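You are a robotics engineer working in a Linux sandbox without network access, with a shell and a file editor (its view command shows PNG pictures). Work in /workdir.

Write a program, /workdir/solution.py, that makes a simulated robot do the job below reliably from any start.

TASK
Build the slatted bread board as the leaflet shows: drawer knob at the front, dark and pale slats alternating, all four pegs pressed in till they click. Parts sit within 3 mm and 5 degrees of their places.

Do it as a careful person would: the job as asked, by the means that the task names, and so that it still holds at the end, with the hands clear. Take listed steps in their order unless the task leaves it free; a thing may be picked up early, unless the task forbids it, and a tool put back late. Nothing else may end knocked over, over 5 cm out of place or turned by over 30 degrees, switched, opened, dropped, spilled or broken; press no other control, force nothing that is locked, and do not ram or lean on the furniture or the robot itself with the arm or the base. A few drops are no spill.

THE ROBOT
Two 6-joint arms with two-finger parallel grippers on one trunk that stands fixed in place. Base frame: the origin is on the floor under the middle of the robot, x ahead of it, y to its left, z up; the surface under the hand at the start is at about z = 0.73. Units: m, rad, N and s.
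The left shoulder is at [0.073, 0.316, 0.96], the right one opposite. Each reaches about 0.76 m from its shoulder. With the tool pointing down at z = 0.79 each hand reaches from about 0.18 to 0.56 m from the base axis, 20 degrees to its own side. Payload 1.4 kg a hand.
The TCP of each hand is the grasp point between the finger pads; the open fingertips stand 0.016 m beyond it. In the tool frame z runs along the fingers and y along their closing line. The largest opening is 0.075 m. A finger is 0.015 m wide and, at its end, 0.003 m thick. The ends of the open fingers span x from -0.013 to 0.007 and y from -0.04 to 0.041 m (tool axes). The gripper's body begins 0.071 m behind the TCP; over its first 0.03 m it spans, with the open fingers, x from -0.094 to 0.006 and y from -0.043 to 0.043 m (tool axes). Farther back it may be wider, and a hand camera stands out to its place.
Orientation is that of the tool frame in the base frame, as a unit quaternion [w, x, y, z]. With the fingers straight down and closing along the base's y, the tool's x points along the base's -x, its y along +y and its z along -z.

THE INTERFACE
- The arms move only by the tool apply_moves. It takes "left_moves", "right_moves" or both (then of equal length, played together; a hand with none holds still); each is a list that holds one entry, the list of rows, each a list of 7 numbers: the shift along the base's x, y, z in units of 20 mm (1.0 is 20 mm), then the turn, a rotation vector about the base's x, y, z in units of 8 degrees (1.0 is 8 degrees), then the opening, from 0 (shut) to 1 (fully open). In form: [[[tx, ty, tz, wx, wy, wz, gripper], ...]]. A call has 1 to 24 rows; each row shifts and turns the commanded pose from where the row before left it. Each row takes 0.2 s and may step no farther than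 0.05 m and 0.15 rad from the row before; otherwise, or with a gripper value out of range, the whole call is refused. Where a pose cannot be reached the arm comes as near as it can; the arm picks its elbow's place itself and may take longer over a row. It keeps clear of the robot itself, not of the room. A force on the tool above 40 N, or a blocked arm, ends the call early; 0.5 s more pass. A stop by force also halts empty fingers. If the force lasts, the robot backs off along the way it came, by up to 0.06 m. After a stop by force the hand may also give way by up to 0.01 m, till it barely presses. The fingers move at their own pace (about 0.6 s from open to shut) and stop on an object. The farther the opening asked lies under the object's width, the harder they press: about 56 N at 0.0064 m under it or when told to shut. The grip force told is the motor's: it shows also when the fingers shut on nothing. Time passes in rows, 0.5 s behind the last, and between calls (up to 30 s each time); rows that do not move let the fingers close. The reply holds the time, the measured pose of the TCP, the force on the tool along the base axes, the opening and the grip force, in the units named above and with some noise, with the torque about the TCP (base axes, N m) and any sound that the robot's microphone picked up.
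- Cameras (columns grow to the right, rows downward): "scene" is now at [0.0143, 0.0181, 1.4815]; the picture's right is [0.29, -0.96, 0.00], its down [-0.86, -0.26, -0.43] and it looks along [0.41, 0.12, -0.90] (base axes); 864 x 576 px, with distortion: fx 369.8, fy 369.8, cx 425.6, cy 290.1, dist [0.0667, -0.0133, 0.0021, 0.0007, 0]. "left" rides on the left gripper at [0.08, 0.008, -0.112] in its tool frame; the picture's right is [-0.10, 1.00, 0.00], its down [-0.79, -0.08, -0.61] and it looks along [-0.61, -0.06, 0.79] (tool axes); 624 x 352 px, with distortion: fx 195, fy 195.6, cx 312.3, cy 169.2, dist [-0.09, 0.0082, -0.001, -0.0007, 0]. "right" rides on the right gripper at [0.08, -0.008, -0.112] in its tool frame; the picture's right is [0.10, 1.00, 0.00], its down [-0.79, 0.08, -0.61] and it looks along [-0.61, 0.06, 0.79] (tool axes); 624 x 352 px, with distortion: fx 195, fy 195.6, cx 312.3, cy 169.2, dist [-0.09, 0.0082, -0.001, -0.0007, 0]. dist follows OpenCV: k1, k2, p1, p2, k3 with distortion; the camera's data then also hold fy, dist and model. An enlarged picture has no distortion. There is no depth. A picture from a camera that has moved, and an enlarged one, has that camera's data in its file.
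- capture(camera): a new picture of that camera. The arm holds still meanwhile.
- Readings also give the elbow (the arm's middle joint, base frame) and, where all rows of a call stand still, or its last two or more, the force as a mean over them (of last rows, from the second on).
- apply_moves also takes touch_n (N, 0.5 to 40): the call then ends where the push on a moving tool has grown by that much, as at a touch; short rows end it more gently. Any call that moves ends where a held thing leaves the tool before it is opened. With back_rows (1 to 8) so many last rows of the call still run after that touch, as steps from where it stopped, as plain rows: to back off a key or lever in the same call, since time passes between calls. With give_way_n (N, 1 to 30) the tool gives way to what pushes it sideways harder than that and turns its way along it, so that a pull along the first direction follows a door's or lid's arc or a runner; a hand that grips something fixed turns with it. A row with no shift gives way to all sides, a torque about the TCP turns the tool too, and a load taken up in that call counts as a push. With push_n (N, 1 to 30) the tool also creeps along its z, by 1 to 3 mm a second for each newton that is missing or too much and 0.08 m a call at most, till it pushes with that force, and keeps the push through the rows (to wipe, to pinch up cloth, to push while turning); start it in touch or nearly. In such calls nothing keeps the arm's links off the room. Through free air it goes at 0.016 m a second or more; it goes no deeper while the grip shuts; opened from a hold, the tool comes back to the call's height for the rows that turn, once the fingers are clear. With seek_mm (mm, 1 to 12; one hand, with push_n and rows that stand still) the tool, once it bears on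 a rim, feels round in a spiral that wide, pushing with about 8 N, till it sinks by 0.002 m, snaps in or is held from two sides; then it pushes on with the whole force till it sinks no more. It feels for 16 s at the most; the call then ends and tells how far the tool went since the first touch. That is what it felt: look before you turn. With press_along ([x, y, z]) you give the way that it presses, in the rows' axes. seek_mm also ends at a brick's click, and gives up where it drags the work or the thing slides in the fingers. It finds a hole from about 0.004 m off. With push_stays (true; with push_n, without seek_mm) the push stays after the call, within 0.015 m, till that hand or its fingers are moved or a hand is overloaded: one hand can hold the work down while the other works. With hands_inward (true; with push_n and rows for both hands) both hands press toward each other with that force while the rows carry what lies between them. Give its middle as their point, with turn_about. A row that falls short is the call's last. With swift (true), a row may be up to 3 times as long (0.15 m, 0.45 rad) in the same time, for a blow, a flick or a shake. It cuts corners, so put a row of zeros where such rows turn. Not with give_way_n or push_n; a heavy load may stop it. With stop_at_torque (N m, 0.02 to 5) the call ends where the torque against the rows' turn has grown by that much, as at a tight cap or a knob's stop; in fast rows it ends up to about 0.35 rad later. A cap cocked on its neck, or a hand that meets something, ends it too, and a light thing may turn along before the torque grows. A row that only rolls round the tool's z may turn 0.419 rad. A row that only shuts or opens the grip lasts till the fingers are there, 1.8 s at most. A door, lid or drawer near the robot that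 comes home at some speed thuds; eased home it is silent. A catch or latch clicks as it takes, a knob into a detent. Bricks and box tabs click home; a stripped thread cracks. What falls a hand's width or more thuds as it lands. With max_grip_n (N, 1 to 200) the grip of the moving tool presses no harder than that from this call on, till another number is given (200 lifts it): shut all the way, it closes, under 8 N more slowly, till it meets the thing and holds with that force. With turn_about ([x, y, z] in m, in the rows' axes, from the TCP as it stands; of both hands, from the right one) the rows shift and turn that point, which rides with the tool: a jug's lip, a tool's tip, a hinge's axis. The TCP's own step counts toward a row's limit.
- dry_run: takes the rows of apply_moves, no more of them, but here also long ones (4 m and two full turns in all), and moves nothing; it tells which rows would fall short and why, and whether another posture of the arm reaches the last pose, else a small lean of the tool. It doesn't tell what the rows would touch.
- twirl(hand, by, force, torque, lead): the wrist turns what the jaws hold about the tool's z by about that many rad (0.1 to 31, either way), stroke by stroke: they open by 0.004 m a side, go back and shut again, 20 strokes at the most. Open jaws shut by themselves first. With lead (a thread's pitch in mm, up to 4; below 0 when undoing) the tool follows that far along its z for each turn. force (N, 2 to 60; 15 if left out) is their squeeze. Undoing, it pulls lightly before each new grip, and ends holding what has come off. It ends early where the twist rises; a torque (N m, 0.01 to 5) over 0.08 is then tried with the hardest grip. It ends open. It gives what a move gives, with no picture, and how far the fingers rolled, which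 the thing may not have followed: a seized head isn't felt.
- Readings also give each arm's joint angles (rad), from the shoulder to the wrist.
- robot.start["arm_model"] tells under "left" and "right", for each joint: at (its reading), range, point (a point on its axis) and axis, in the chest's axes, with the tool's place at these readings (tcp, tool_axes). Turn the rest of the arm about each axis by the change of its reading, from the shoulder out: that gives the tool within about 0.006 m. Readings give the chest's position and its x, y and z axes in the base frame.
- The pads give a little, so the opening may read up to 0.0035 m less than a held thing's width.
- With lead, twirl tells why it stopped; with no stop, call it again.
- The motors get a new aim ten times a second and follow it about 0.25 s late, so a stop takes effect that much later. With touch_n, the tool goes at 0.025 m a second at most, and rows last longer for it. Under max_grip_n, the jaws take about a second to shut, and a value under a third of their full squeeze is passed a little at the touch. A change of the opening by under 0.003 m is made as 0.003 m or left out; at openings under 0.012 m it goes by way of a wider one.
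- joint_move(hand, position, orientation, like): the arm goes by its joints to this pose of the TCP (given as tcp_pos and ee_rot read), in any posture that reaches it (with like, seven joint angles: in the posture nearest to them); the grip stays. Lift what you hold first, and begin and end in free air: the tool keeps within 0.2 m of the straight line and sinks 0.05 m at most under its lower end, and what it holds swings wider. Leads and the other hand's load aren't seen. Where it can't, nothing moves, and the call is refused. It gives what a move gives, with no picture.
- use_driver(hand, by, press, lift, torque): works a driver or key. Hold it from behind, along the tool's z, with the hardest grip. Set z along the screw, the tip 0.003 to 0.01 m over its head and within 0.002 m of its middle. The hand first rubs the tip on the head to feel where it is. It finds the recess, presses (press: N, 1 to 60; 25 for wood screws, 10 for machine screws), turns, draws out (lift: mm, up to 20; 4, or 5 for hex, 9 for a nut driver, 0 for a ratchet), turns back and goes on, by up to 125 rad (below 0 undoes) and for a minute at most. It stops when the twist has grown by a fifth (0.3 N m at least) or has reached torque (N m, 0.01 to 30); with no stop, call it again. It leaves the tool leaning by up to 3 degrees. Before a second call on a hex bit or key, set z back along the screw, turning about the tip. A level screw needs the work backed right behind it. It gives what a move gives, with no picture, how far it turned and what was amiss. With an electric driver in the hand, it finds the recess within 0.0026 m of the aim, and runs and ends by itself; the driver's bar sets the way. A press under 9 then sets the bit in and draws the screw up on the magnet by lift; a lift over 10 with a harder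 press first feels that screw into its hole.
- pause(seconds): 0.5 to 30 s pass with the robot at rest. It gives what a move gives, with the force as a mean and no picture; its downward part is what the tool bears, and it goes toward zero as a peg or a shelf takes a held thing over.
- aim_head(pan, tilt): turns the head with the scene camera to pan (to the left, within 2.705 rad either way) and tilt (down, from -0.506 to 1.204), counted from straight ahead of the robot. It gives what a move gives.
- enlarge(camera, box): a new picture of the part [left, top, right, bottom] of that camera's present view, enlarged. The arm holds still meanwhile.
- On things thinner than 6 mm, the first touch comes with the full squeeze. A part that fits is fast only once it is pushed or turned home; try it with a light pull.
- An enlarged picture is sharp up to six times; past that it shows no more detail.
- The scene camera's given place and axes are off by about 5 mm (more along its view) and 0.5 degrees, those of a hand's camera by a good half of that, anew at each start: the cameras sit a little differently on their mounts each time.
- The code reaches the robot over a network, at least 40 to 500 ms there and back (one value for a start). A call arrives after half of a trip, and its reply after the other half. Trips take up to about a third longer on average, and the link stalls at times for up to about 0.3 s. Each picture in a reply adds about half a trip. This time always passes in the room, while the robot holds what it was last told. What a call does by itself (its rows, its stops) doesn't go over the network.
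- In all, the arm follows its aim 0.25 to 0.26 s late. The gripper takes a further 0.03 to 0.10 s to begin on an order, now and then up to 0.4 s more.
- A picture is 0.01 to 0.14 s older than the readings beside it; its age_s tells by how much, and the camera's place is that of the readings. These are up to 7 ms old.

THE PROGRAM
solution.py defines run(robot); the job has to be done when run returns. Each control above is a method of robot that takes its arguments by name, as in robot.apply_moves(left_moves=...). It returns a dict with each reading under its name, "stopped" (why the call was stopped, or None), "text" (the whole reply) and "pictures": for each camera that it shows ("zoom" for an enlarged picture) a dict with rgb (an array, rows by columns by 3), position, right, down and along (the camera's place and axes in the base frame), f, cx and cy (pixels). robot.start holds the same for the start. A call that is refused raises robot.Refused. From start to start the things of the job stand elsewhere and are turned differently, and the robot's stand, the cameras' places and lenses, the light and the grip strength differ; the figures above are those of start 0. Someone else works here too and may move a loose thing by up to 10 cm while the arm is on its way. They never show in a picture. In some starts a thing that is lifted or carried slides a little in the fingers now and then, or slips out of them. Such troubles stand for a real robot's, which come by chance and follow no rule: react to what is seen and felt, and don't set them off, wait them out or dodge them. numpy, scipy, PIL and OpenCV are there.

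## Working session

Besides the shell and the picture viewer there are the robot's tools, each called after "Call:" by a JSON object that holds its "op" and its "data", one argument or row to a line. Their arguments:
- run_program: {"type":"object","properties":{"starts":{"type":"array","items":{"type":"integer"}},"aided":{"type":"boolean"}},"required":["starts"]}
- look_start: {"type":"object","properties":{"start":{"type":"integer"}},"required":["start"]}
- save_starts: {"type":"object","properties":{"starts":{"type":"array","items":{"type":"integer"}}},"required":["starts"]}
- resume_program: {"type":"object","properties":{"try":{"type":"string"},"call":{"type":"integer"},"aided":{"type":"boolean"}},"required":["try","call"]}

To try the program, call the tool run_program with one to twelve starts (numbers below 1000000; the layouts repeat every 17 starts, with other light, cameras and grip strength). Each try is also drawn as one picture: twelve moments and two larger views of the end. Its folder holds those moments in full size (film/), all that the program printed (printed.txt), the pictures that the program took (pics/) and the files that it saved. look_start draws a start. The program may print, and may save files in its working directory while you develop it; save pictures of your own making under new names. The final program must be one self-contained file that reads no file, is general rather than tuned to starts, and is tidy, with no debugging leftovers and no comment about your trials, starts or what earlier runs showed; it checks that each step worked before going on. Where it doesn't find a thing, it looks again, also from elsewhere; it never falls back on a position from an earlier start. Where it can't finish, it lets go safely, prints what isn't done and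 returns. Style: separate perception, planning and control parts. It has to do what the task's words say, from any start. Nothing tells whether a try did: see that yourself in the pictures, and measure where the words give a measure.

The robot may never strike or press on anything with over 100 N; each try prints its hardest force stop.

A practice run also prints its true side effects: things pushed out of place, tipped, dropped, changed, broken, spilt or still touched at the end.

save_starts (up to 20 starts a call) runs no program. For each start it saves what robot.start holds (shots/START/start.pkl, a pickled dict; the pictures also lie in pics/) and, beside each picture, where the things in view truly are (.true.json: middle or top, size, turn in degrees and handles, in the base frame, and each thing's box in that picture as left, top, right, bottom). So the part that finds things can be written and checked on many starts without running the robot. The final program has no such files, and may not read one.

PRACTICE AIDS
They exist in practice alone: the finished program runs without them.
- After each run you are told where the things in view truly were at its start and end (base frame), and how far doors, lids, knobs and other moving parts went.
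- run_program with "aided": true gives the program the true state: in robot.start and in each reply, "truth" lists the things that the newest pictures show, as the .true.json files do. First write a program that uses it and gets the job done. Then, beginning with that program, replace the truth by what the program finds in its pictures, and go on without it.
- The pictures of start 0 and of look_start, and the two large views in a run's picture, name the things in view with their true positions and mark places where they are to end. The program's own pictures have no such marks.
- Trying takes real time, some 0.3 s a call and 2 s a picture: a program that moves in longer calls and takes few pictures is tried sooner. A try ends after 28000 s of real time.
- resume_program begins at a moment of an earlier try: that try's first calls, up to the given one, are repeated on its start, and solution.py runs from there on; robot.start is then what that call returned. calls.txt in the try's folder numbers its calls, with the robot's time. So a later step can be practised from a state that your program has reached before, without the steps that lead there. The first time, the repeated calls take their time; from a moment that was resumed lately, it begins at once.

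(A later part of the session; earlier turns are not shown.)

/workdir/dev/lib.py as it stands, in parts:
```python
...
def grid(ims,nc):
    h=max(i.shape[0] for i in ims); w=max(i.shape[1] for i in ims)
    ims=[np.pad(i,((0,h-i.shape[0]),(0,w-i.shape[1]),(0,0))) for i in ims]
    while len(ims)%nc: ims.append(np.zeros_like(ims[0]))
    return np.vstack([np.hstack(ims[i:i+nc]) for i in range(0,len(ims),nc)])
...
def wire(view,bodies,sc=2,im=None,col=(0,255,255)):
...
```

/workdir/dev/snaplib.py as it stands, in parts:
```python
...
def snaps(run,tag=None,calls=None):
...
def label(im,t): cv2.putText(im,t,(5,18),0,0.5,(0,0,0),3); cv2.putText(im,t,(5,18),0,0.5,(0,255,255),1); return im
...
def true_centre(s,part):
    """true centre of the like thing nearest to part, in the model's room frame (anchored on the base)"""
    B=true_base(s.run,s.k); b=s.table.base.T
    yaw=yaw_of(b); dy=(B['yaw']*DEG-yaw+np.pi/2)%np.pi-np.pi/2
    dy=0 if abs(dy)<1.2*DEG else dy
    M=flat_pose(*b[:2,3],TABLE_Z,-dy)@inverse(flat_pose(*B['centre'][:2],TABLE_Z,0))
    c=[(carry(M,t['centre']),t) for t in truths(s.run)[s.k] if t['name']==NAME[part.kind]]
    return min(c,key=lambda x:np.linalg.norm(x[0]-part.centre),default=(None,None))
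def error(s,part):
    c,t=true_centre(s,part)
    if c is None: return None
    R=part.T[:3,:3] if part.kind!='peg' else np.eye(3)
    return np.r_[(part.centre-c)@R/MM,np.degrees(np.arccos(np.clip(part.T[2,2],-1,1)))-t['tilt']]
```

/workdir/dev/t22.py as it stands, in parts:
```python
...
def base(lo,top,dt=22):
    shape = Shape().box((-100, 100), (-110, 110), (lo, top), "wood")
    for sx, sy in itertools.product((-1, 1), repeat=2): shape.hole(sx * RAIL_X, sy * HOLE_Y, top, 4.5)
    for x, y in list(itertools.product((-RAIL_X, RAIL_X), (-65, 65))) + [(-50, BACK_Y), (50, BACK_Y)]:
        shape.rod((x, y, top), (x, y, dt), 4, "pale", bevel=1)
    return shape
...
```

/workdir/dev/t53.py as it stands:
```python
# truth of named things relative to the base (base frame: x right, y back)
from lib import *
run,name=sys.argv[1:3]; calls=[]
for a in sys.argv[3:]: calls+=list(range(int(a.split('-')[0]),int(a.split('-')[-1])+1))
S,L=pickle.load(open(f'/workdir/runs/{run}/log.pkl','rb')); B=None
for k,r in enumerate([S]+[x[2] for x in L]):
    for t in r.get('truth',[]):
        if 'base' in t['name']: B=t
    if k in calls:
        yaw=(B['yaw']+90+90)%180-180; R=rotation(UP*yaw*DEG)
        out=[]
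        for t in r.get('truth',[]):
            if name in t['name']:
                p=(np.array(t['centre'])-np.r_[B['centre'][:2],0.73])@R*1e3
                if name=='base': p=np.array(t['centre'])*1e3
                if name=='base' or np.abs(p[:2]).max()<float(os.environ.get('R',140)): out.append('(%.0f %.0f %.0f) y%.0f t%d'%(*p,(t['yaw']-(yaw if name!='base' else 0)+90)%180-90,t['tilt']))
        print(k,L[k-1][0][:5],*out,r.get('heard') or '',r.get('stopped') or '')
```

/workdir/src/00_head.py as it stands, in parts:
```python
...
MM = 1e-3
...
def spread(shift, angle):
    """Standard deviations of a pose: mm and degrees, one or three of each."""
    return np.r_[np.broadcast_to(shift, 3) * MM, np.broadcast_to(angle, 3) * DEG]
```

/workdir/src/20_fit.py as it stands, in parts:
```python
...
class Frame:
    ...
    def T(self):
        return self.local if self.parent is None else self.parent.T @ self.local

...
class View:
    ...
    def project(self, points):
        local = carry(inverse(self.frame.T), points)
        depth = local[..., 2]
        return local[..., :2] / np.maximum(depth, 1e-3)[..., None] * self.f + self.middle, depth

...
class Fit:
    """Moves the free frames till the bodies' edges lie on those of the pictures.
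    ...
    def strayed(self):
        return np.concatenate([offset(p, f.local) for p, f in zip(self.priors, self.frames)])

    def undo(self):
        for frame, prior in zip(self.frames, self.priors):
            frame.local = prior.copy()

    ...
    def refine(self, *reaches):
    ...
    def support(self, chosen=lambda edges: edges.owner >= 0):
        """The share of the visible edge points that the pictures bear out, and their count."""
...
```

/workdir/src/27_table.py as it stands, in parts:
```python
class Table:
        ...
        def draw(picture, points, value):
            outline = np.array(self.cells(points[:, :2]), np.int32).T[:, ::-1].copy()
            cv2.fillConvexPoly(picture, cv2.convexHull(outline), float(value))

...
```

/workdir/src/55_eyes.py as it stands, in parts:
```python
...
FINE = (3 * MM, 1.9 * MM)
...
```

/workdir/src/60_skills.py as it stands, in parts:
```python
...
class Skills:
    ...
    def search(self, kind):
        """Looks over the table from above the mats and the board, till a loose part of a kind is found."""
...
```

View /workdir/tmp/a.png

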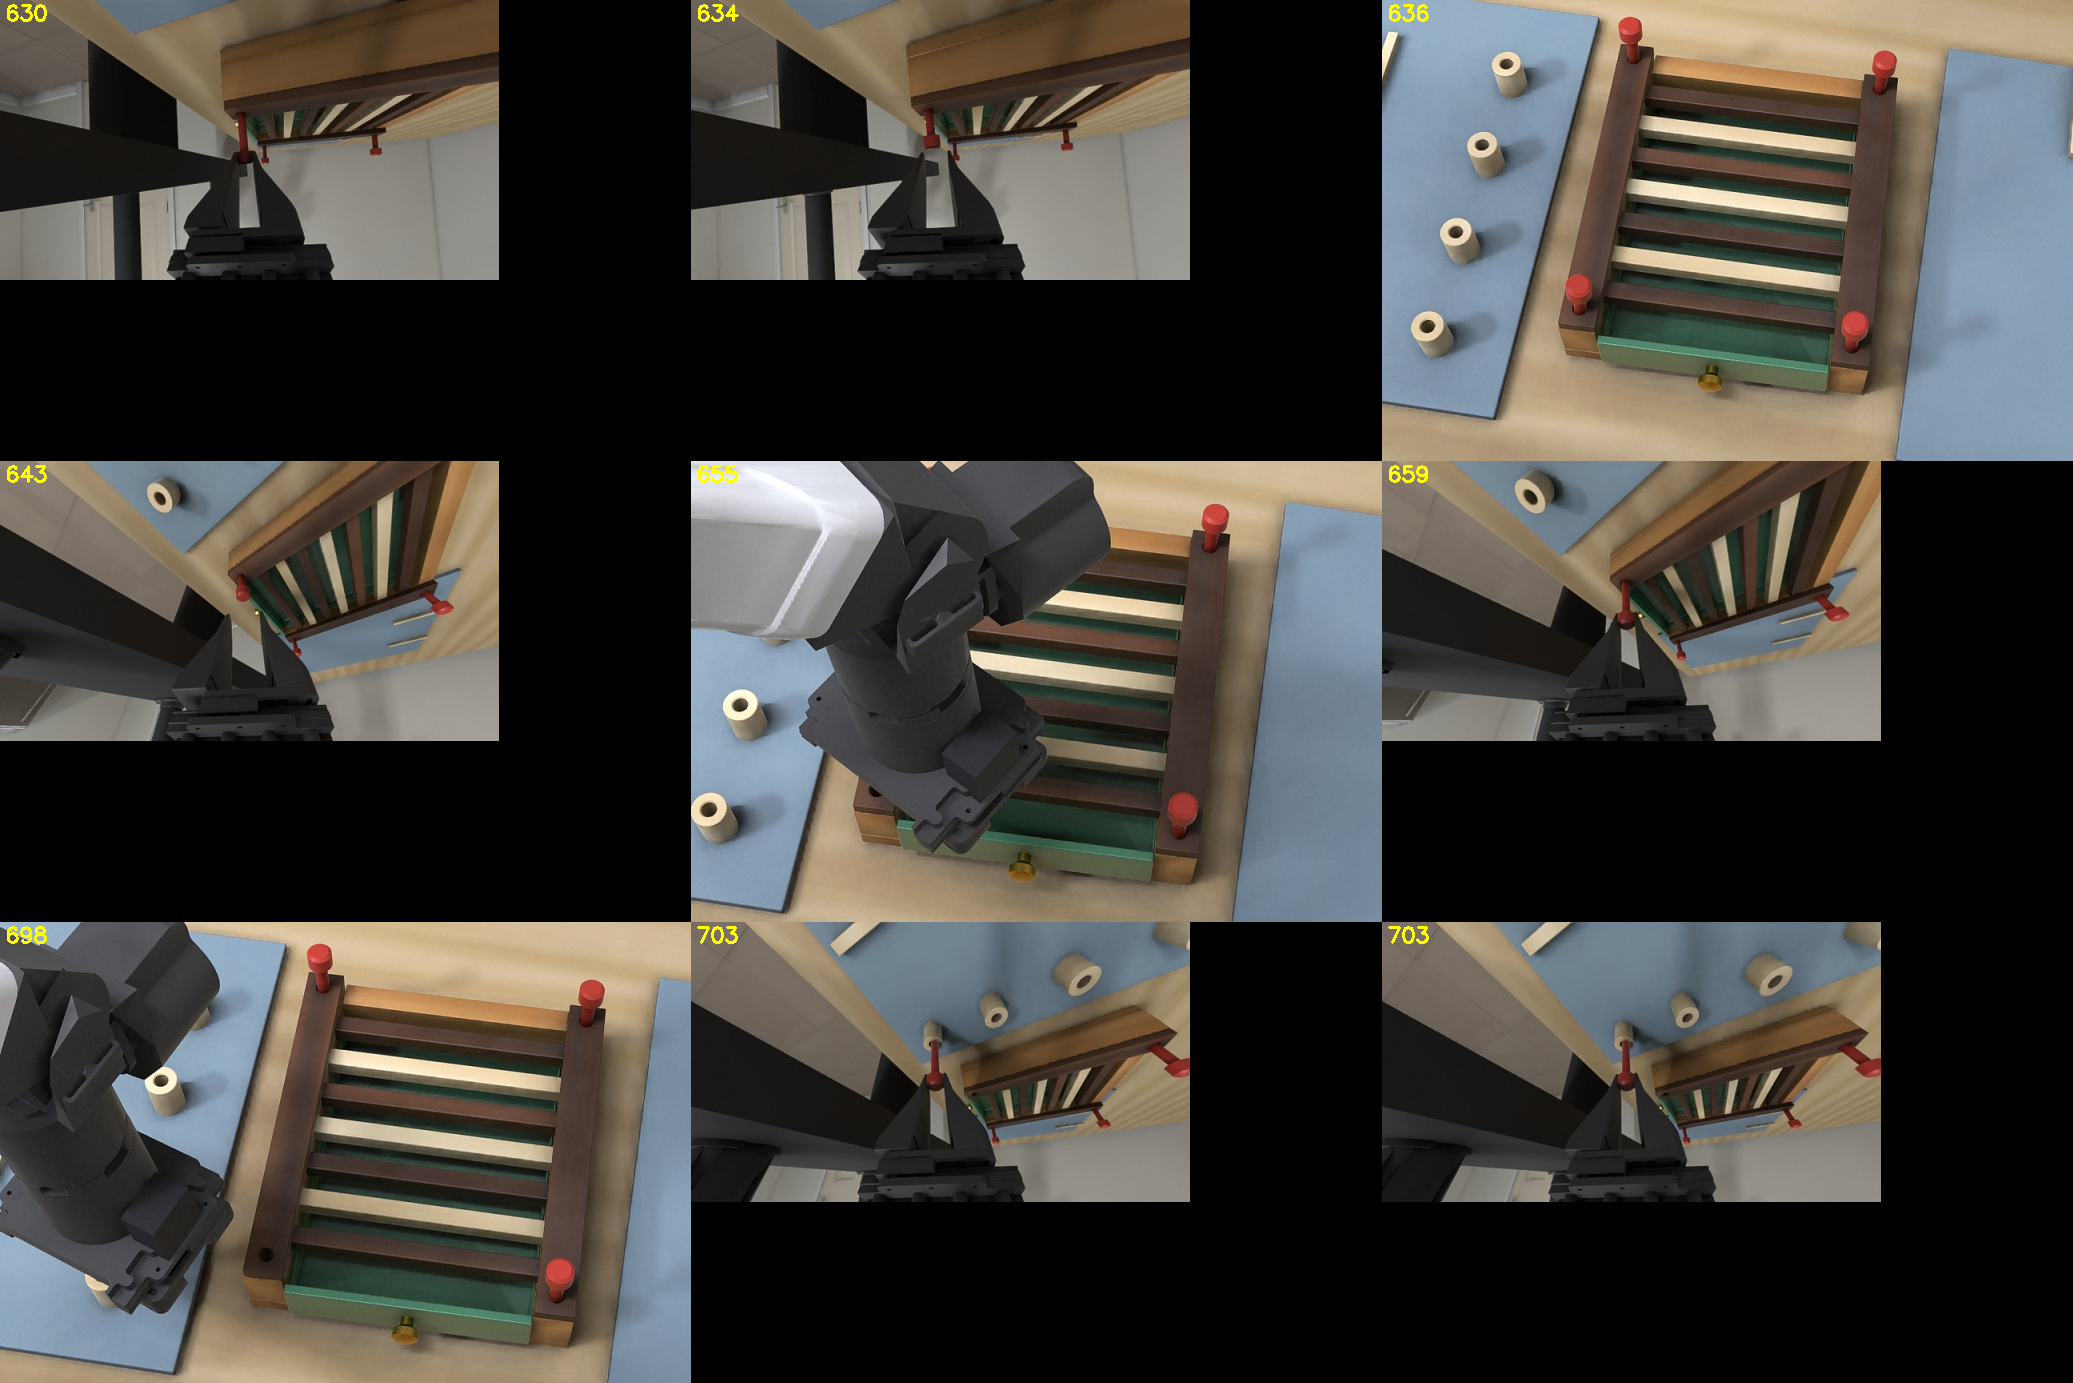

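```bash
cd /workdir/dev; cat ../tmp/snap69.txt ../tmp/snap76.txt; cat > t97.py <<'E'
import glob,sys,pickle,numpy as np
for f in sorted(glob.glob('/workdir/runs/%s_*/notes.txt'%sys.argv[1])):
    S,L=pickle.load(open(f.replace('notes.txt','log.pkl'),'rb')); out=[]; dips=[]; dep=[]
    for l in open(f):
        w=l.replace('[',' ').replace(']',' ').split()
        if len(w)<3: continue
        k=int(w[0])
        if w[2]=='gate' and 13<float(w[3])<25 and len(w)==7:
            n,kw,r=L[k-2]; side=[x for x in kw if x.endswith('_moves')][0][:-6]
            if abs(float(w[3])-16)>0.01: out.append('%.1f/%.0fN'%(float(w[6])-float(w[3]),r[side+'_wrist_force'][2]))
        if w[2]=='dip': dips.append(round(float(w[-1])))
        if w[2]=='depth': dep.append('%s%s:%d'%('h' if L[k-1][1].get('camera')!='scene' else '',w[3][1:],round(float(w[6]))))
    print(f.split('/')[-2][-2:],*out,'dips',*dips); print('     ',*dep)
E
python3 t97.py 015
```

```text
015_start69 555 854 854
68 -3.3/0N -5.1/1N -4.5/-1N -5.0/1N dips 1 1 1 0 2 0 0 0 4 10 0 1 1 1 1 1 0 0
      h.82:32 h.90:31 h.88:31 h.67:30 .88:30 .88:35 .77:26 .86:26 .88:8 .83:8 .89:7 .91:7
69 -2.7/-0N -4.5/-0N -2.8/0N -3.5/1N 0.0/9N -0.3/14N 4.3/8N -4.2/-1N dips 0 0 2 2 0 1 1 0 1 2 2 0 1 0 1 1 26 26 28 36 25 27 31 36 25 34 1 1 3 1
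      h.81:30 h.86:32 h.75:33 h.69:34 .85:30 .86:33 .76:29 .34:26 .93:34 .92:33 .68:38 .89:30 .95:33 .71:29 h.70:30 .85:30 .91:36 .77:33 .88:26 .85:7 .81:7 .88:6 .91:7
70 -2.8/-0N -5.7/-1N -6.7/1N -4.6/0N dips 0 1 1 0 0 0 1 1 1 2 0 1 0 2 1 2
      h.71:31 h.89:33 h.70:32 h.71:31 .90:27 .84:35 .82:32 .78:32 .87:7 .84:7 .91:11 .91:9
71 -1.3/-0N 3.7/8N -1.9/0N -3.3/1N -3.9/0N dips 0 1 0 0 -1 2 1 0 0 2 0 1 0 0 1 0
      h.58:34 h.78:32 h.71:33 h.77:33 .93:34 .91:32 .83:29 .81:34 .91:9 .89:7 .89:9 .91:9
72 -3.9/0N -6.1/-1N -4.0/0N -4.0/0N dips -1 1 2 1 1 1 0 0 1 0 1 0 0 0 13 19 1 6 2 1
      h.83:32 h.72:33 h.90:32 h.55:34 .89:35 .81:33 .83:35 .88:36 .84:7 .88:8 .89:9 .91:7
73 -2.9/0N -3.8/0N -2.5/-1N -4.1/1N dips 1 1 0 0 0 1 0 0 1 0 1 0 1 4 7 1 -1 2 1
      h.72:31 h.90:32 h.80:32 h.68:30 .90:27 .90:33 .77:28 .89:29 .91:7 .87:7 .89:9 .91:7
74 dips
     
76 -2.2/-1N -3.8/-0N -3.2/-0N -5.4/-0N dips 0 1 1 1 1 1 -1 0 2 1 1 1 1 1 0 0
      h.78:32 h.81:34 h.88:32 h.81:29 .90:33 .89:36 .73:38 .89:33 .82:9 .87:7 .92:7 .91:7
79 6.1/13N -4.2/3N -2.8/-1N -3.1/1N -3.7/0N dips 0 0 0 1 -1 1 1 1 0 1 1 0 3 1 0 1
      h.79:31 h.80:33 h.65:32 h.65:32 .93:30 .90:33 .77:29 .82:30 .90:8 .85:7 .92:6 .91:7
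81 5.3/11N -3.5/0N -3.9/0N -3.1/-1N -5.6/-0N dips 1 0 0 1 0 1 0 0 0 1 0 1 2 2 1 1
      h.58:35 h.90:31 h.90:33 h.67:31 .85:29 .82:32 .77:36 .78:27 .88:7 .84:7 .91:7 .91:7
83 -2.3/0N -5.1/-0N -9.1/0N -4.8/-0N dips 0 1 0 0 1 1 0 1 1 0 2 3 0 1 1 1
      h.81:32 h.72:34 h.65:31 h.70:29 .83:30 .86:32 .72:27 .76:29 .88:7 .84:7 .89:7 .91:9
84 -2.4/1N -3.4/1N -5.3/0N -4.2/1N dips 0 -1 2 1 3 6 1 2 5 1 0 5 1 1 1 0 0 1 0 1 6 10 1 6 4 8 1 0 0 1
      h.74:33 h.70:33 h.76:31 h.74:31 .84:32 .93:32 .83:29 .80:26 .91:8 .83:8 .89:7 .88:8
```

```bash
cd /workdir/dev; cat > t95.py <<'E'
from snaplib import *
ims=[]
for s in snaps('015_start69','find_depth',[636]):
    peg=s.args[0]
    if peg.local[1,3]>0: continue
    for z in (26,32):
        peg.local[2,3]=z*MM
        for sp in (spread((0.7,0.7,1.2),0.01),spread((0.7,0.7,1.2),(1.5,1.5,0.01))):
          for se in (0,1):
            fit=Fit(s.tiles,s.table.bodies,{peg:sp},[peg])
            if se: fit.search(5*MM,300)
            fit.refine(*FINE)
            print(z,se,fit.support(),fit.strayed()/spread(1,1))
            im=draw(fit,0,4); uv=(s.tiles[0].project(peg.centre)[0]*4).astype(int); ims.append(im[uv[1]-130:uv[1]+130,uv[0]-100:uv[0]+100]); fit.undo()
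cv2.imwrite('../tmp/a.png',grid(ims,8))
E
python3 t95.py; python3 t92.py 015_start69
```

```text
26 0 (np.float64(0.7837837837837838), 37) [1.43 0.48 1.88 0.   0.   0.  ]
26 1 (np.float64(0.7368421052631579), 38) [1.37 0.55 1.88 0.   0.   0.  ]
26 0 (np.float64(0.868421052631579), 38) [ 0.36  0.14  0.57 -0.54  1.65 -0.  ]
26 1 (np.float64(0.7692307692307693), 39) [ 0.35  0.25  0.58 -0.57  1.66 -0.  ]
32 0 (np.float64(0.7560975609756098), 41) [-0.05  0.18 -0.05  0.    0.    0.  ]
32 1 (np.float64(0.7804878048780488), 41) [-0.04  0.14 -0.05  0.    0.    0.  ]
32 0 (np.float64(0.7560975609756098), 41) [ 0.09 -0.32 -0.03 -0.41 -0.14 -0.  ]
32 1 (np.float64(0.8048780487804879), 41) [-0.01  0.14 -0.02 -0.11 -0.06  0.  ]
26 0 (np.float64(0.37142857142857144), 35) [-0.83  0.48  0.52  0.    0.    0.  ]
26 1 (np.float64(0.37142857142857144), 35) [-0.78  0.49  0.46  0.    0.    0.  ]
26 0 (np.float64(0.47368421052631576), 38) [-0.25  0.07  0.22 -1.71 -1.92  0.  ]
26 1 (np.float64(1.0), 36) [-0.57  0.63  0.32 -2.68 -2.47 -0.  ]
32 0 (np.float64(0.24390243902439024), 41) [-0.49  0.82 -0.17  0.    0.    0.  ]
32 1 (np.float64(0.358974358974359), 39) [-0.18  1.2  -0.81  0.    0.    0.  ]
32 0 (np.float64(0.2857142857142857), 42) [-0.16  0.28 -0.08 -1.46 -0.74  0.  ]
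32 1 (np.float64(0.9210526315789473), 38) [-0.21  0.95 -0.36 -3.8  -0.89 -0.  ]
69 208 l y 77 end-1 side-1 err  -0.5   1.9   1.8 t28 fin   0.9   2.0   7.0 t4 BAD
69 232 l y 26 end-1 side-1 err  -0.6   1.0   0.6 t28 fin   0.6  -0.0  -0.0 t1 
69 254 l y-26 end-1 side+1 err   0.9   1.0   0.4 t28 fin   0.4   0.0   0.0 t1 
69 276 l y-78 end-1 side+1 err   1.4   2.0  -0.4 t28 fin   1.1   0.0   1.0 t1 
69 304 l y 78 end-1 side-1 err   0.9   2.1   3.4 t29 fin   1.1   3.0   8.0 t3 BAD
69 331 l y 78 end+1 side-1 err  -1.5   2.9   5.7 t29 fin  -1.0  -0.1   4.9 t3 BAD
69 355 l y 51 end-1 side-1 err   3.6 -25.0 -20.7 t0 fin  -0.5  -0.1   1.9 t1 
69 379 l y  0 end-1 side-1 err  -0.5  -0.1   0.7 t28 fin   1.0  -0.1   1.0 t1 
69 401 l y-52 end-1 side+1 err   1.0   1.1  -0.3 t29 fin   1.7  -0.9   6.1 t4 BAD
69 413 l y-52 end-1 side-1 err  -0.2  -0.1   0.3 t27 fin   0.5  -0.1   1.1 t1 
```

View /workdir/tmp/a.png

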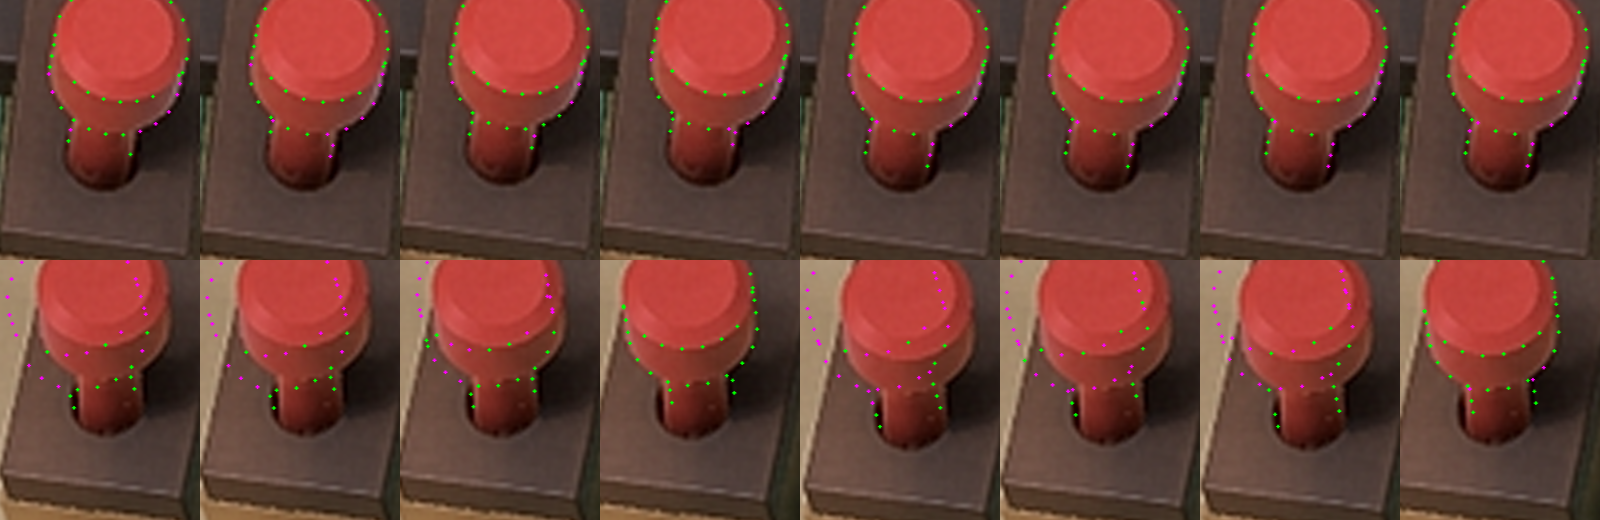

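```bash
cd /workdir/dev; sed -n '/^19[0-9] /,/^209 /p; /^313 /,/^332 /p' ../runs/015_start69/notes.txt | cut -c1-150; cat > t95.py <<'E'
from snaplib import *
ims=[]
for s in snaps('015_start69','find_load let_go way_in is_below'):
    if not (190<s.k<210 or 313<s.k<333): continue
    h=s.args[0]; 
    if h.load is None: continue
    e=error(s,h.load); c,t=true_centre(s,h.load)
    print(s.k,s.tag,'model-true in base',((h.load.centre-c)@s.table.base.T[:3,:3]*1e3).round(1),'in tool',((h.load.centre-c)@h.frame.T[:3,:3]*1e3).round(1))
    if s.tag=='find_load' and s.k in(204,205,203,326,327,328) :
        for v in s.args[1]: ims.append(label(wire(v,s.table.bodies+h.bodies,1),str(s.k)))
cv2.imwrite('../tmp/a.png',grid(ims,2))
E
python3 t95.py
```

```text
191 254 seen dark 0.87 0.87 [-0.1 -0.2  0.  -0.  -0.   0.1]
193 256 seen dark 0.89 0.89 [-0.   0.2  0.  -0.   0.  -0. ]
195 259 shut 10.90 [ 0.9 -0.2  0.5  0.1 -0.1 -0.1]
197 261 held 1.00 [26] [ 0.1 -0.1 -0.  -0.1 -0.   0.1]
200 270 seen base 0.89 0.89 [-0.5  0.  -0.   0.   0.  -0. ]
201 270 second [  0.8 734. ] [-0.5  0.1  1.4]
201 270 held 0.83 [23 29] [-0.2 -0.  -0.2  0.   0.1 -0. ]
204 274 seen base 0.90 0.90 [-0.7  0.1  0.   0.  -0.  -0. ]
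205 274 second [  0.8 725. ] [-1.2 -0.1  1.5]
205 274 held 0.83 [37 29] [ 0.1  0.1  0.1  0.1  0.5 -0.1]
206 276 aimed [-0.2 -0.2 -0.4 -0.1 -0.2 -1.1]
208 284 felt [-1.4  1.   2.6 -1.7  1.   2.7]
209 284 gate 2.30 [-0.9 -0.3  1.5 -1.6 -0.3  1.7 -1.5 -0.3  1.7]
313 462 try 0.89
313 462 try 0.89
313 462 board 0.89 [-0.2  0.   0.   0.  -0.   0. ] [-0.2  0.   0. ]
313 462 check drawer 0.70 [0.1 0.5 0. ]
313 462 MOVE dark slat 7 left 8.13 15 False w 12.00 p 15.00
315 478 seen dark 0.91 0.88 [ 1.7 -1.3  0.  -0.  -0.  -2.1]
317 480 seen dark 0.98 0.90 [-0.2 -0.3  0.   0.   0.   0.3]
319 483 shut 11.40 [-0.9  0.7 -0.2 -0.  -0.1 -0.1]
321 485 held 0.90 [42] [-1.1 -0.   0.2 -0.9  0.3 -0.2]
324 493 seen base 0.74 0.74 [-0.2  0.3  0.  -0.   0.   0. ]
325 493 second [   0.9 1054. ] [-0.4 -0.1 -0.5]
325 493 held 0.84 [38 23] [ 0.4 -0.3 -0.1 -0.  -0.8 -0.1]
327 496 seen base 0.71 0.71 [ 0.1 -0.   0.  -0.   0.  -0.1]
328 496 second [   0.8 1023. ] [-0.3 -0.1 -0.4]
328 496 held 0.92 [43 19] [ 0.1  0.1  0.  -0.1 -0.2 -0.1]
329 499 aimed [-0.1  0.  -0.9  0.2  0.  -0.1]
331 508 felt [ 0.6 -0.4 -1.6  0.3 -0.4 -2.2]
332 508 gate 2.30 [ 0.3  0.3 -2.6  0.2  0.3 -2.7  0.2  0.3 -2.7]
197 find_load model-true in base [ 0.1 -0.4 -0.4] in tool [0.1 0.4 0.4]
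197 way_in model-true in base [-0.  -0.3 -0.4] in tool [-0.   0.3  0.4]
201 find_load model-true in base [ 0.8  1.1 -1.1] in tool [-0.7  0.4  1.5]
205 find_load model-true in base [ 1.1  1.  -1.3] in tool [-1.   0.3  1.7]
208 is_below model-true in base [-0.   0.5 -4.3] in tool [0.1 0.5 4.3]
209 let_go model-true in base [ 1.2  0.5 -5.2] in tool [-1.1  0.5  5.2]
321 find_load model-true in base [ 0.8  3.4 -7. ] in tool [-2.7  1.6  7.2]
321 way_in model-true in base [-0.3  3.3 -6.7] in tool [-1.6  1.5  7.2]
325 find_load model-true in base [ 1.3  3.5 -5.4] in tool [-0.1 -0.6  6.6]
328 find_load model-true in base [ 0.6  3.8 -5.7] in tool [-1.  -0.7  6.8]
331 is_below model-true in base [ 1.3  0.3 -6.6] in tool [-0.5 -0.4  6.7]
332 let_go model-true in base [ 0.7  0.2 -7.4] in tool [-1.4 -0.3  7.3]
```

View /workdir/tmp/a.png

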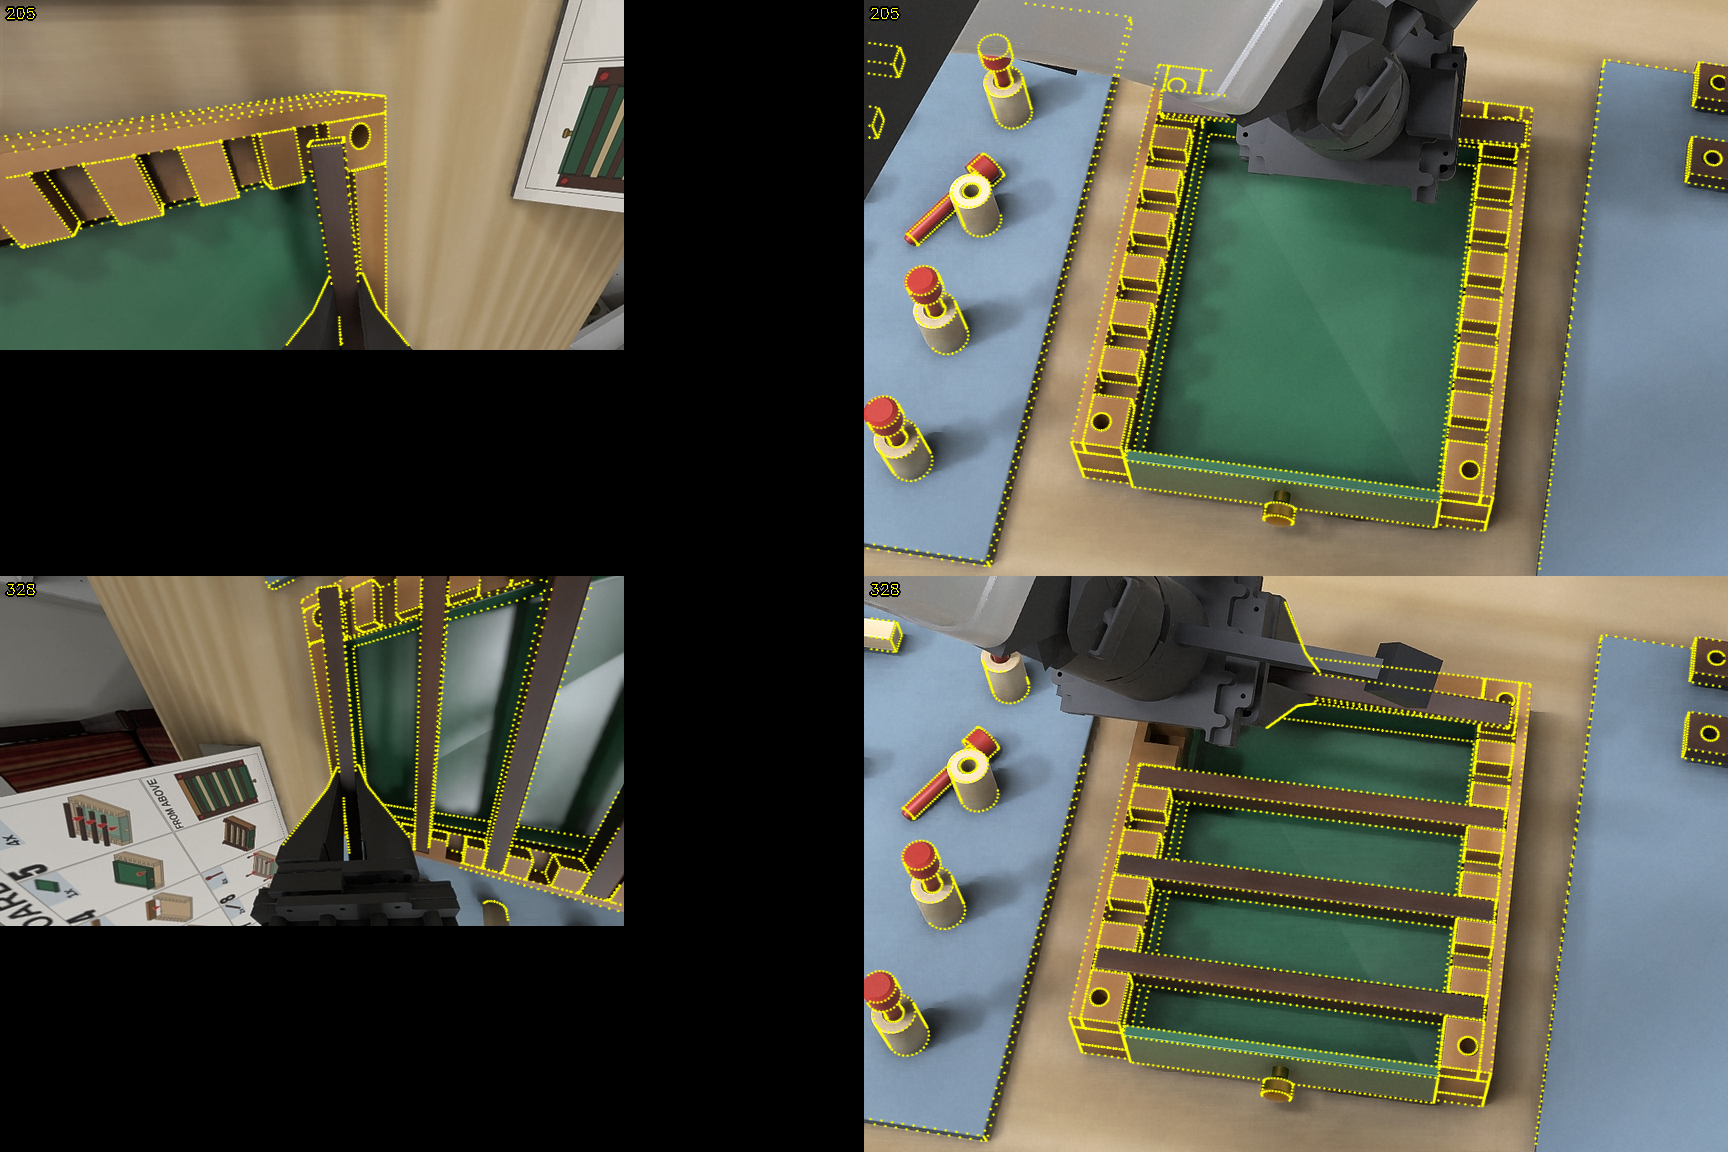

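```bash
cd /workdir/dev; f() { sed -n "/^$2 /,/^$3 /p" ../runs/015_start$1/notes.txt | grep -v " second \| try \| refit \| seen base" | cut -c1-130; echo; }; grep -n "MOVE back rail\|MOVE drawer" ../runs/015_start{76,81,69,79}/notes.txt | cut -c17-; awk '$1>=112 && $1<=199' ../runs/015_start76/notes.txt | grep -v " second \| try \| refit \| seen base\| slid " | cut -c1-130; cat ../tmp/snap76.txt
```

```text
t76/notes.txt:52:79 115 MOVE back rail left 3.78 0 False w 16.00 p 15.00
t76/notes.txt:105:145 204 MOVE drawer right 1.66 0 False w 8.80 p 0.00
t76/notes.txt:131:189 262 MOVE drawer right 1.79 0 False w 8.80 p 15.00
t76/notes.txt:143:205 286 MOVE drawer right 2.45 0 False w 8.80 p 10.00
t81/notes.txt:98:155 229 MOVE back rail left 14.92 -22 False w 16.00 p 30.00
t81/notes.txt:123:185 274 MOVE drawer right 0.70 0 False w 8.80 p 5.00
t81/notes.txt:146:219 321 MOVE drawer right 0.37 0 False w 8.80 p 5.00
t69/notes.txt:54:89 124 MOVE back rail left 1.51 0 False w 16.00 p 10.00
t69/notes.txt:88:134 182 MOVE drawer right 0.79 0 False w 8.80 p 0.00
t79/notes.txt:68:111 182 MOVE back rail left 6.81 0 False w 16.00 p 30.00
t79/notes.txt:103:162 261 MOVE drawer right 0.04 0 False w 8.80 p 0.00
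113 167 held 0.66 [33 93] [-1.4 -0.3  0.7 -1.1 -1.9 -0.4]
113 167 slid? 0.95 [30 94] [-1.3 -0.4  0.1 -4.1 -1.8 -0.1]
116 170 held 0.88 [46 90] [-0.2 -0.   1.1 -0.2  0.2 -0.2]
118 172 aimed [ 0.4 -0.2 -0.4  0.3 -0.3 -0.5]
119 175 felt [ 0.5  0.6 27.7  1.5  0.5 27. ]
120 175 gate 27.80 [ 0.4 -0.6 28.5  0.9 -0.7 28.7  0.8 -0.7 28.6]
124 179 held 0.92 [30 97] [ 1.2 -0.1 -1.7 -0.  -4.1 -0.3]
128 182 held 0.92 [43 96] [-0.6 -0.2  1.6 -0.2 -0.4 -0. ]
131 186 aimed [ 0.7  0.  -0.5  0.4 -0.1 -0. ]
132 189 felt [-0.1 -0.5 23.7  0.8 -0.6 23. ]
133 189 gate 28.10 [-0.9 -0.9 24.1 -0.8 -1.  24.3 -0.7 -1.  24.2]
136 190 held 0.66 [43 82] [-0.1  0.1 -0.3  0.2  0.7  0.3]
136 190 slid? 0.66 [43 82] [-0.5  0.   0.9 -0.2 -0.8  0.4]
139 194 aimed [-0.3 -0.4 -1.2 -0.6 -0.6 -0.5]
140 196 felt [-0.7 -0.9 -0.2 -0.9 -1.1  0.8]
141 196 gate 3.10 [-0.5 -0.4  0.6 -0.7 -0.5  1.7 -0.5 -0.7  1.1]
145 204 board 0.78 [ 2.  -1.5  0.   0.  -0.   0.2] [-0.2  0.1 -0. ]
145 204 check back 0.96 [-0.3  1.6 -0.3]
145 204 MOVE drawer right 1.66 0 False w 8.80 p 0.00
153 216 seen drawer 0.87 0.83 [ 0.3  0.1 -0.   0.  -0.   0.1]
155 218 seen drawer 0.82 0.82 [ 0.4  0.1 -0.  -0.  -0.   0.1]
157 222 shut 8.70 [-0.3  0.7 -0.6 -0.1  0.  -0. ]
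159 223 held 0.78 [141] [-2.4 -1.1  0.9 -0.  -0.6  0.4]
162 227 held 0.70 [141  59] [-0.4 -0.3  1.4  0.6 -0.5  0.2]
166 231 held 0.59 [69 56] [-0.1 -0.   0.8 -0.  -0.1 -0. ]
166 231 slid? 0.63 [75 54] [-0.4  0.1  1.4  0.   0.3 -0. ]
169 235 aimed [-0.3  0.6 -0.7  0.2  0.6 -0.8]
170 239 felt [-4.1 -4.  23.3 -4.6 -4.  23.8]
171 239 gate 26.00 [-3.9 -4.4 23.9 -3.7 -4.4 23.8 -3.7 -4.7 23.6]
175 242 held 0.20 [21 54] [ 0.5  0.2 -0.2 -0.2  0.6  0.2]
175 242 slid? 0.39 [26 64] [-0.7 -0.5 -3.5 -3.3  6.2 -0.8]
175 242 SETBACK the drawer has shifted in the fingers
179 250 held 0.42 [133] [ 0.4  0.1  0.6 -0.2 -0.4  0.2]
179 250 slid? 0.86 [81] [  0.6   0.4  -1.6  -0.1 -14.4   0.6]
182 255 STOP stopped in row 5 (right hand): the force on the tool changed by as much as was asked; the 
189 262 board 0.78 [-1.1 -1.1  0.   0.  -0.   0.5] [-0.2  0.1 -0. ]
189 262 MOVE drawer right 1.79 0 False w 8.80 p 15.00
191 270 seen drawer 0.89 0.89 [-3.6  0.1  0.   0.  -0.   0.2]
193 272 seen drawer 0.90 0.90 [-0.1  0.   0.   0.   0.  -0. ]
195 275 shut 8.70 [ 0.1 -0.2 -0.1 -0.  -0.   0.1]
197 277 held 0.86 [100] [ 0.3 -0.8  0.7  0.1 -0.1  0.3]
198 279 STOP stopped in row 4 (right hand): the held thing left the tool; the commanded pose is now the
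198 279 SETBACK the drawer slipped out of the fingers
015_start76 454 686 686
```

```bash
cd /workdir/dev; awk '$1>=79 && $1<=113' ../runs/015_start76/notes.txt | grep  "aimed\|felt\|gate\|held\|slid?" | cut -c1-130; python3 t53.py 015_start76 back 88 92 95 99 103 107 111 113 118 120 131 133 141;  python3 t53.py 015_start76 drawer 162 166 169 170 171 175 179; echo 81; awk '$1>=185 && $1<=206' ../runs/015_start81/notes.txt | grep  "aimed\|felt\|gate\|held\|slid?\|SETB" | cut -c1-130;  python3 t53.py 015_start81 drawer 200-206; echo 69; awk '$1>=134 && $1<=186' ../runs/015_start69/notes.txt | grep  "aimed\|felt\|gate\|held\|slid?\|SETB" | cut -c1-130; python3 t53.py 015_start69 drawer 150-185 | grep enlar
```

```text
87 128 held 1.00 [30] [-0.6 -0.1  0.2  0.   0.1  0.2]
91 137 held 0.88 [30 96] [-0.9  0.  -1.9 -0.2 -1.  -0.1]
95 140 held 0.91 [47 95] [ 0.1 -0.1 -0.  -0.2  0.1 -0. ]
95 140 aimed [-0.1  0.3  1.1  0.   0.2  0.2]
96 144 felt [ 0.   0.1 23.8  0.3  0.1 23.2]
97 144 gate 27.50 [-0.8  0.  22.7 -0.9 -0.  22.8 -0.8 -0.  22.7]
101 147 held 0.59 [44 81] [ 0.3  0.2 -1.   0.4  1.8  0.4]
101 147 slid? 0.75 [44 73] [ 0.8  0.1 -1.2  3.9  2.1 -0.5]
104 151 aimed [-0.7 -0.8 -0.7 -0.8 -0.9  0. ]
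105 153 felt [ 0.3 -2.4  4.2 -0.1 -2.4  7.3]
106 153 gate 2.50 [ 1.4 -0.   5.9  1.5 -0.   8.4  1.4 -0.8  7. ]
108 163 felt [-1.  -2.2  4.4 -2.  -2.2  6.8]
109 163 gate 2.50 [ 0.  -0.   5.9 -0.4 -0.   8.2 -0.3 -0.7  7. ]
113 167 held 0.66 [33 93] [-1.4 -0.3  0.7 -1.1 -1.9 -0.4]
113 167 slid? 0.95 [30 94] [-1.3 -0.4  0.1 -4.1 -1.8 -0.1]
88 apply (-61 64 109) y-38 t3  
92 apply (-2 103 71) y0 t3  
95 enlar (-2 102 70) y0 t2  
99 apply (1 102 43) y0 t0  
103 apply (0 104 41) y0 t4  
107 apply (2 103 40) y1 t4  
111 apply (-2 105 88) y0 t6  
113 enlar (-1 104 88) y0 t6  
118 apply (0 102 69) y0 t2  
120 enlar (0 103 59) y0 t5  
131 apply (-2 103 70) y0 t3  
133 enlar (1 103 54) y1 t1  
141 enlar (0 102 32) y0 t1  
162 enlar (-5 -25 83) y0 t3  
166 enlar (-6 -21 73) y-1 t3  
169 apply (-8 -22 71) y-1 t3  
170 apply (-1 -23 58) y-1 t5  
171 enlar (-1 -23 58) y-1 t5  
175 enlar (0 -22 48) y-1 t13  
179 enlar  
81
193 286 held 0.78 [127] [-1.2 -0.9  0.4  0.6 -0.  -0. ]
196 290 held 0.63 [128  83] [-0.2 -0.1 -0.2  0.2 -0.3  0.2]
196 290 slid? 0.62 [122  86] [-0.5 -0.1 -0.1  0.3 -0.4  0.3]
199 293 held 0.51 [78 83] [ 0.3  0.2  0.2  0.1  0.6 -0.1]
199 293 slid? 0.31 [ 56 189] [ 3.4 -0.9 -2.  -0.4  7.2 -2.9]
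202 297 aimed [-0.8 -0.9 -1.4 -0.7 -1.  -0.9]
203 300 felt [-3.4 -3.4 23.2 -3.9 -3.4 22.8]
204 300 gate 26.00 [-3.  -3.3 23.9 -2.3 -3.3 24.3 -2.3 -4.  24.2]
205 303 SETBACK something holds the right hand back
200 apply (-7 -22 72) y0 t4  
201 apply (-7 -22 72) y0 t4  
202 apply (-7 -22 72) y0 t4  
203 apply (0 -22 55) y-1 t7  
204 enlar (0 -22 55) y-1 t7  
205 apply (0 -22 48) y-1 t13  
206 apply (-1 -22 48) y0 t13  
69
143 194 held 0.79 [135] [-4.  -1.1  0.4  0.1 -0.4  0.1]
146 198 held 0.69 [135  62] [-0.2 -0.3  1.1  0.6 -0.6  0.2]
146 198 slid? 0.71 [136  61] [-1.3  0.1  2.5  0.8 -0.4  0.5]
150 202 held 0.67 [78 51] [-0.4  0.   1.4 -0.2  0.7 -0.1]
150 202 slid? 0.69 [74 50] [-0.7  0.1  1.7 -0.3  1.2 -0.2]
153 206 aimed [-0.2 -0.3 -1.2 -0.1 -0.4 -0.8]
154 210 felt [-3.7 -2.5 22.6 -3.4 -2.5 22.4]
155 210 gate 26.00 [-3.5 -4.2 21.8 -3.3 -4.1 22.3 -3.3 -4.3 22.6]
159 213 held 0.41 [48 57] [ 0.4 -0.1  0.7 -0.7  1.2  0.2]
159 213 slid? 0.66 [38 42] [ 1.7  0.4 -0.6 -1.   7.1  0.3]
162 217 aimed [ 0.8 -2.7  1.2 -0.1 -2.7  2.6]
163 218 felt [ 0.2 -2.9  1.3 -0.3 -2.9  2.7]
164 218 gate 4.00 [-1.1 -3.1  3.4 -0.9 -3.1  3.1 -0.8 -3.4  4.9]
168 223 held 0.59 [133 205] [ 3.4 -0.1 -0.8  0.9 -2.7 -0. ]
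168 223 slid? 0.59 [133 205] [ 3.4 -0.2 -0.9  1.  -2.8  0. ]
172 226 held 0.51 [ 56 195] [ 0.3  0.5 -0.1  0.1 -1.7 -0.3]
172 226 slid? 0.50 [ 56 195] [ 0.3  0.6 -0.1  0.2 -2.3 -0.2]
175 230 aimed [ 0.8  0.5 -0.4  0.9  0.5  0.2]
176 234 felt [-3.9 -0.9 21.2 -3.2 -0.9 20.4]
177 234 gate 26.30 [-3.  -1.9 20.4 -3.  -1.9 21.  -3.  -1.9 21. ]
180 236 held 0.75 [38 72] [-0.8 -0.1  1.6 -0.   2.1  0.3]
183 240 aimed [ 0.3 -0.3  0.6  0.7 -0.3  0.5]
184 241 felt [-0.1 -0.3  1.2  0.5 -0.3  1.3]
185 241 gate 4.30 [-0.1 -2.   1.2 -0.7 -2.   1.3 -0.5 -1.2  1.9]
150 enlar (-5 -23 75) y-1 t3  
155 enlar (-2 -23 52) y-1 t0  
158 enlar (-2 -23 34) y-1 t1  
159 enlar (-2 -23 34) y-1 t1  
164 enlar (-0 -20 37) y-1 t5  
167 enlar (-11 -23 84) y0 t9  
168 enlar (-11 -23 84) y0 t9  
171 enlar (-5 -21 75) y-1 t5  
172 enlar (-5 -21 75) y-1 t5  
177 enlar (1 -22 52) y0 t1  
179 enlar (-1 -21 36) y0 t1  
180 enlar (-1 -21 36) y0 t1  
185 enlar (1 -20 32) y0 t1  
```

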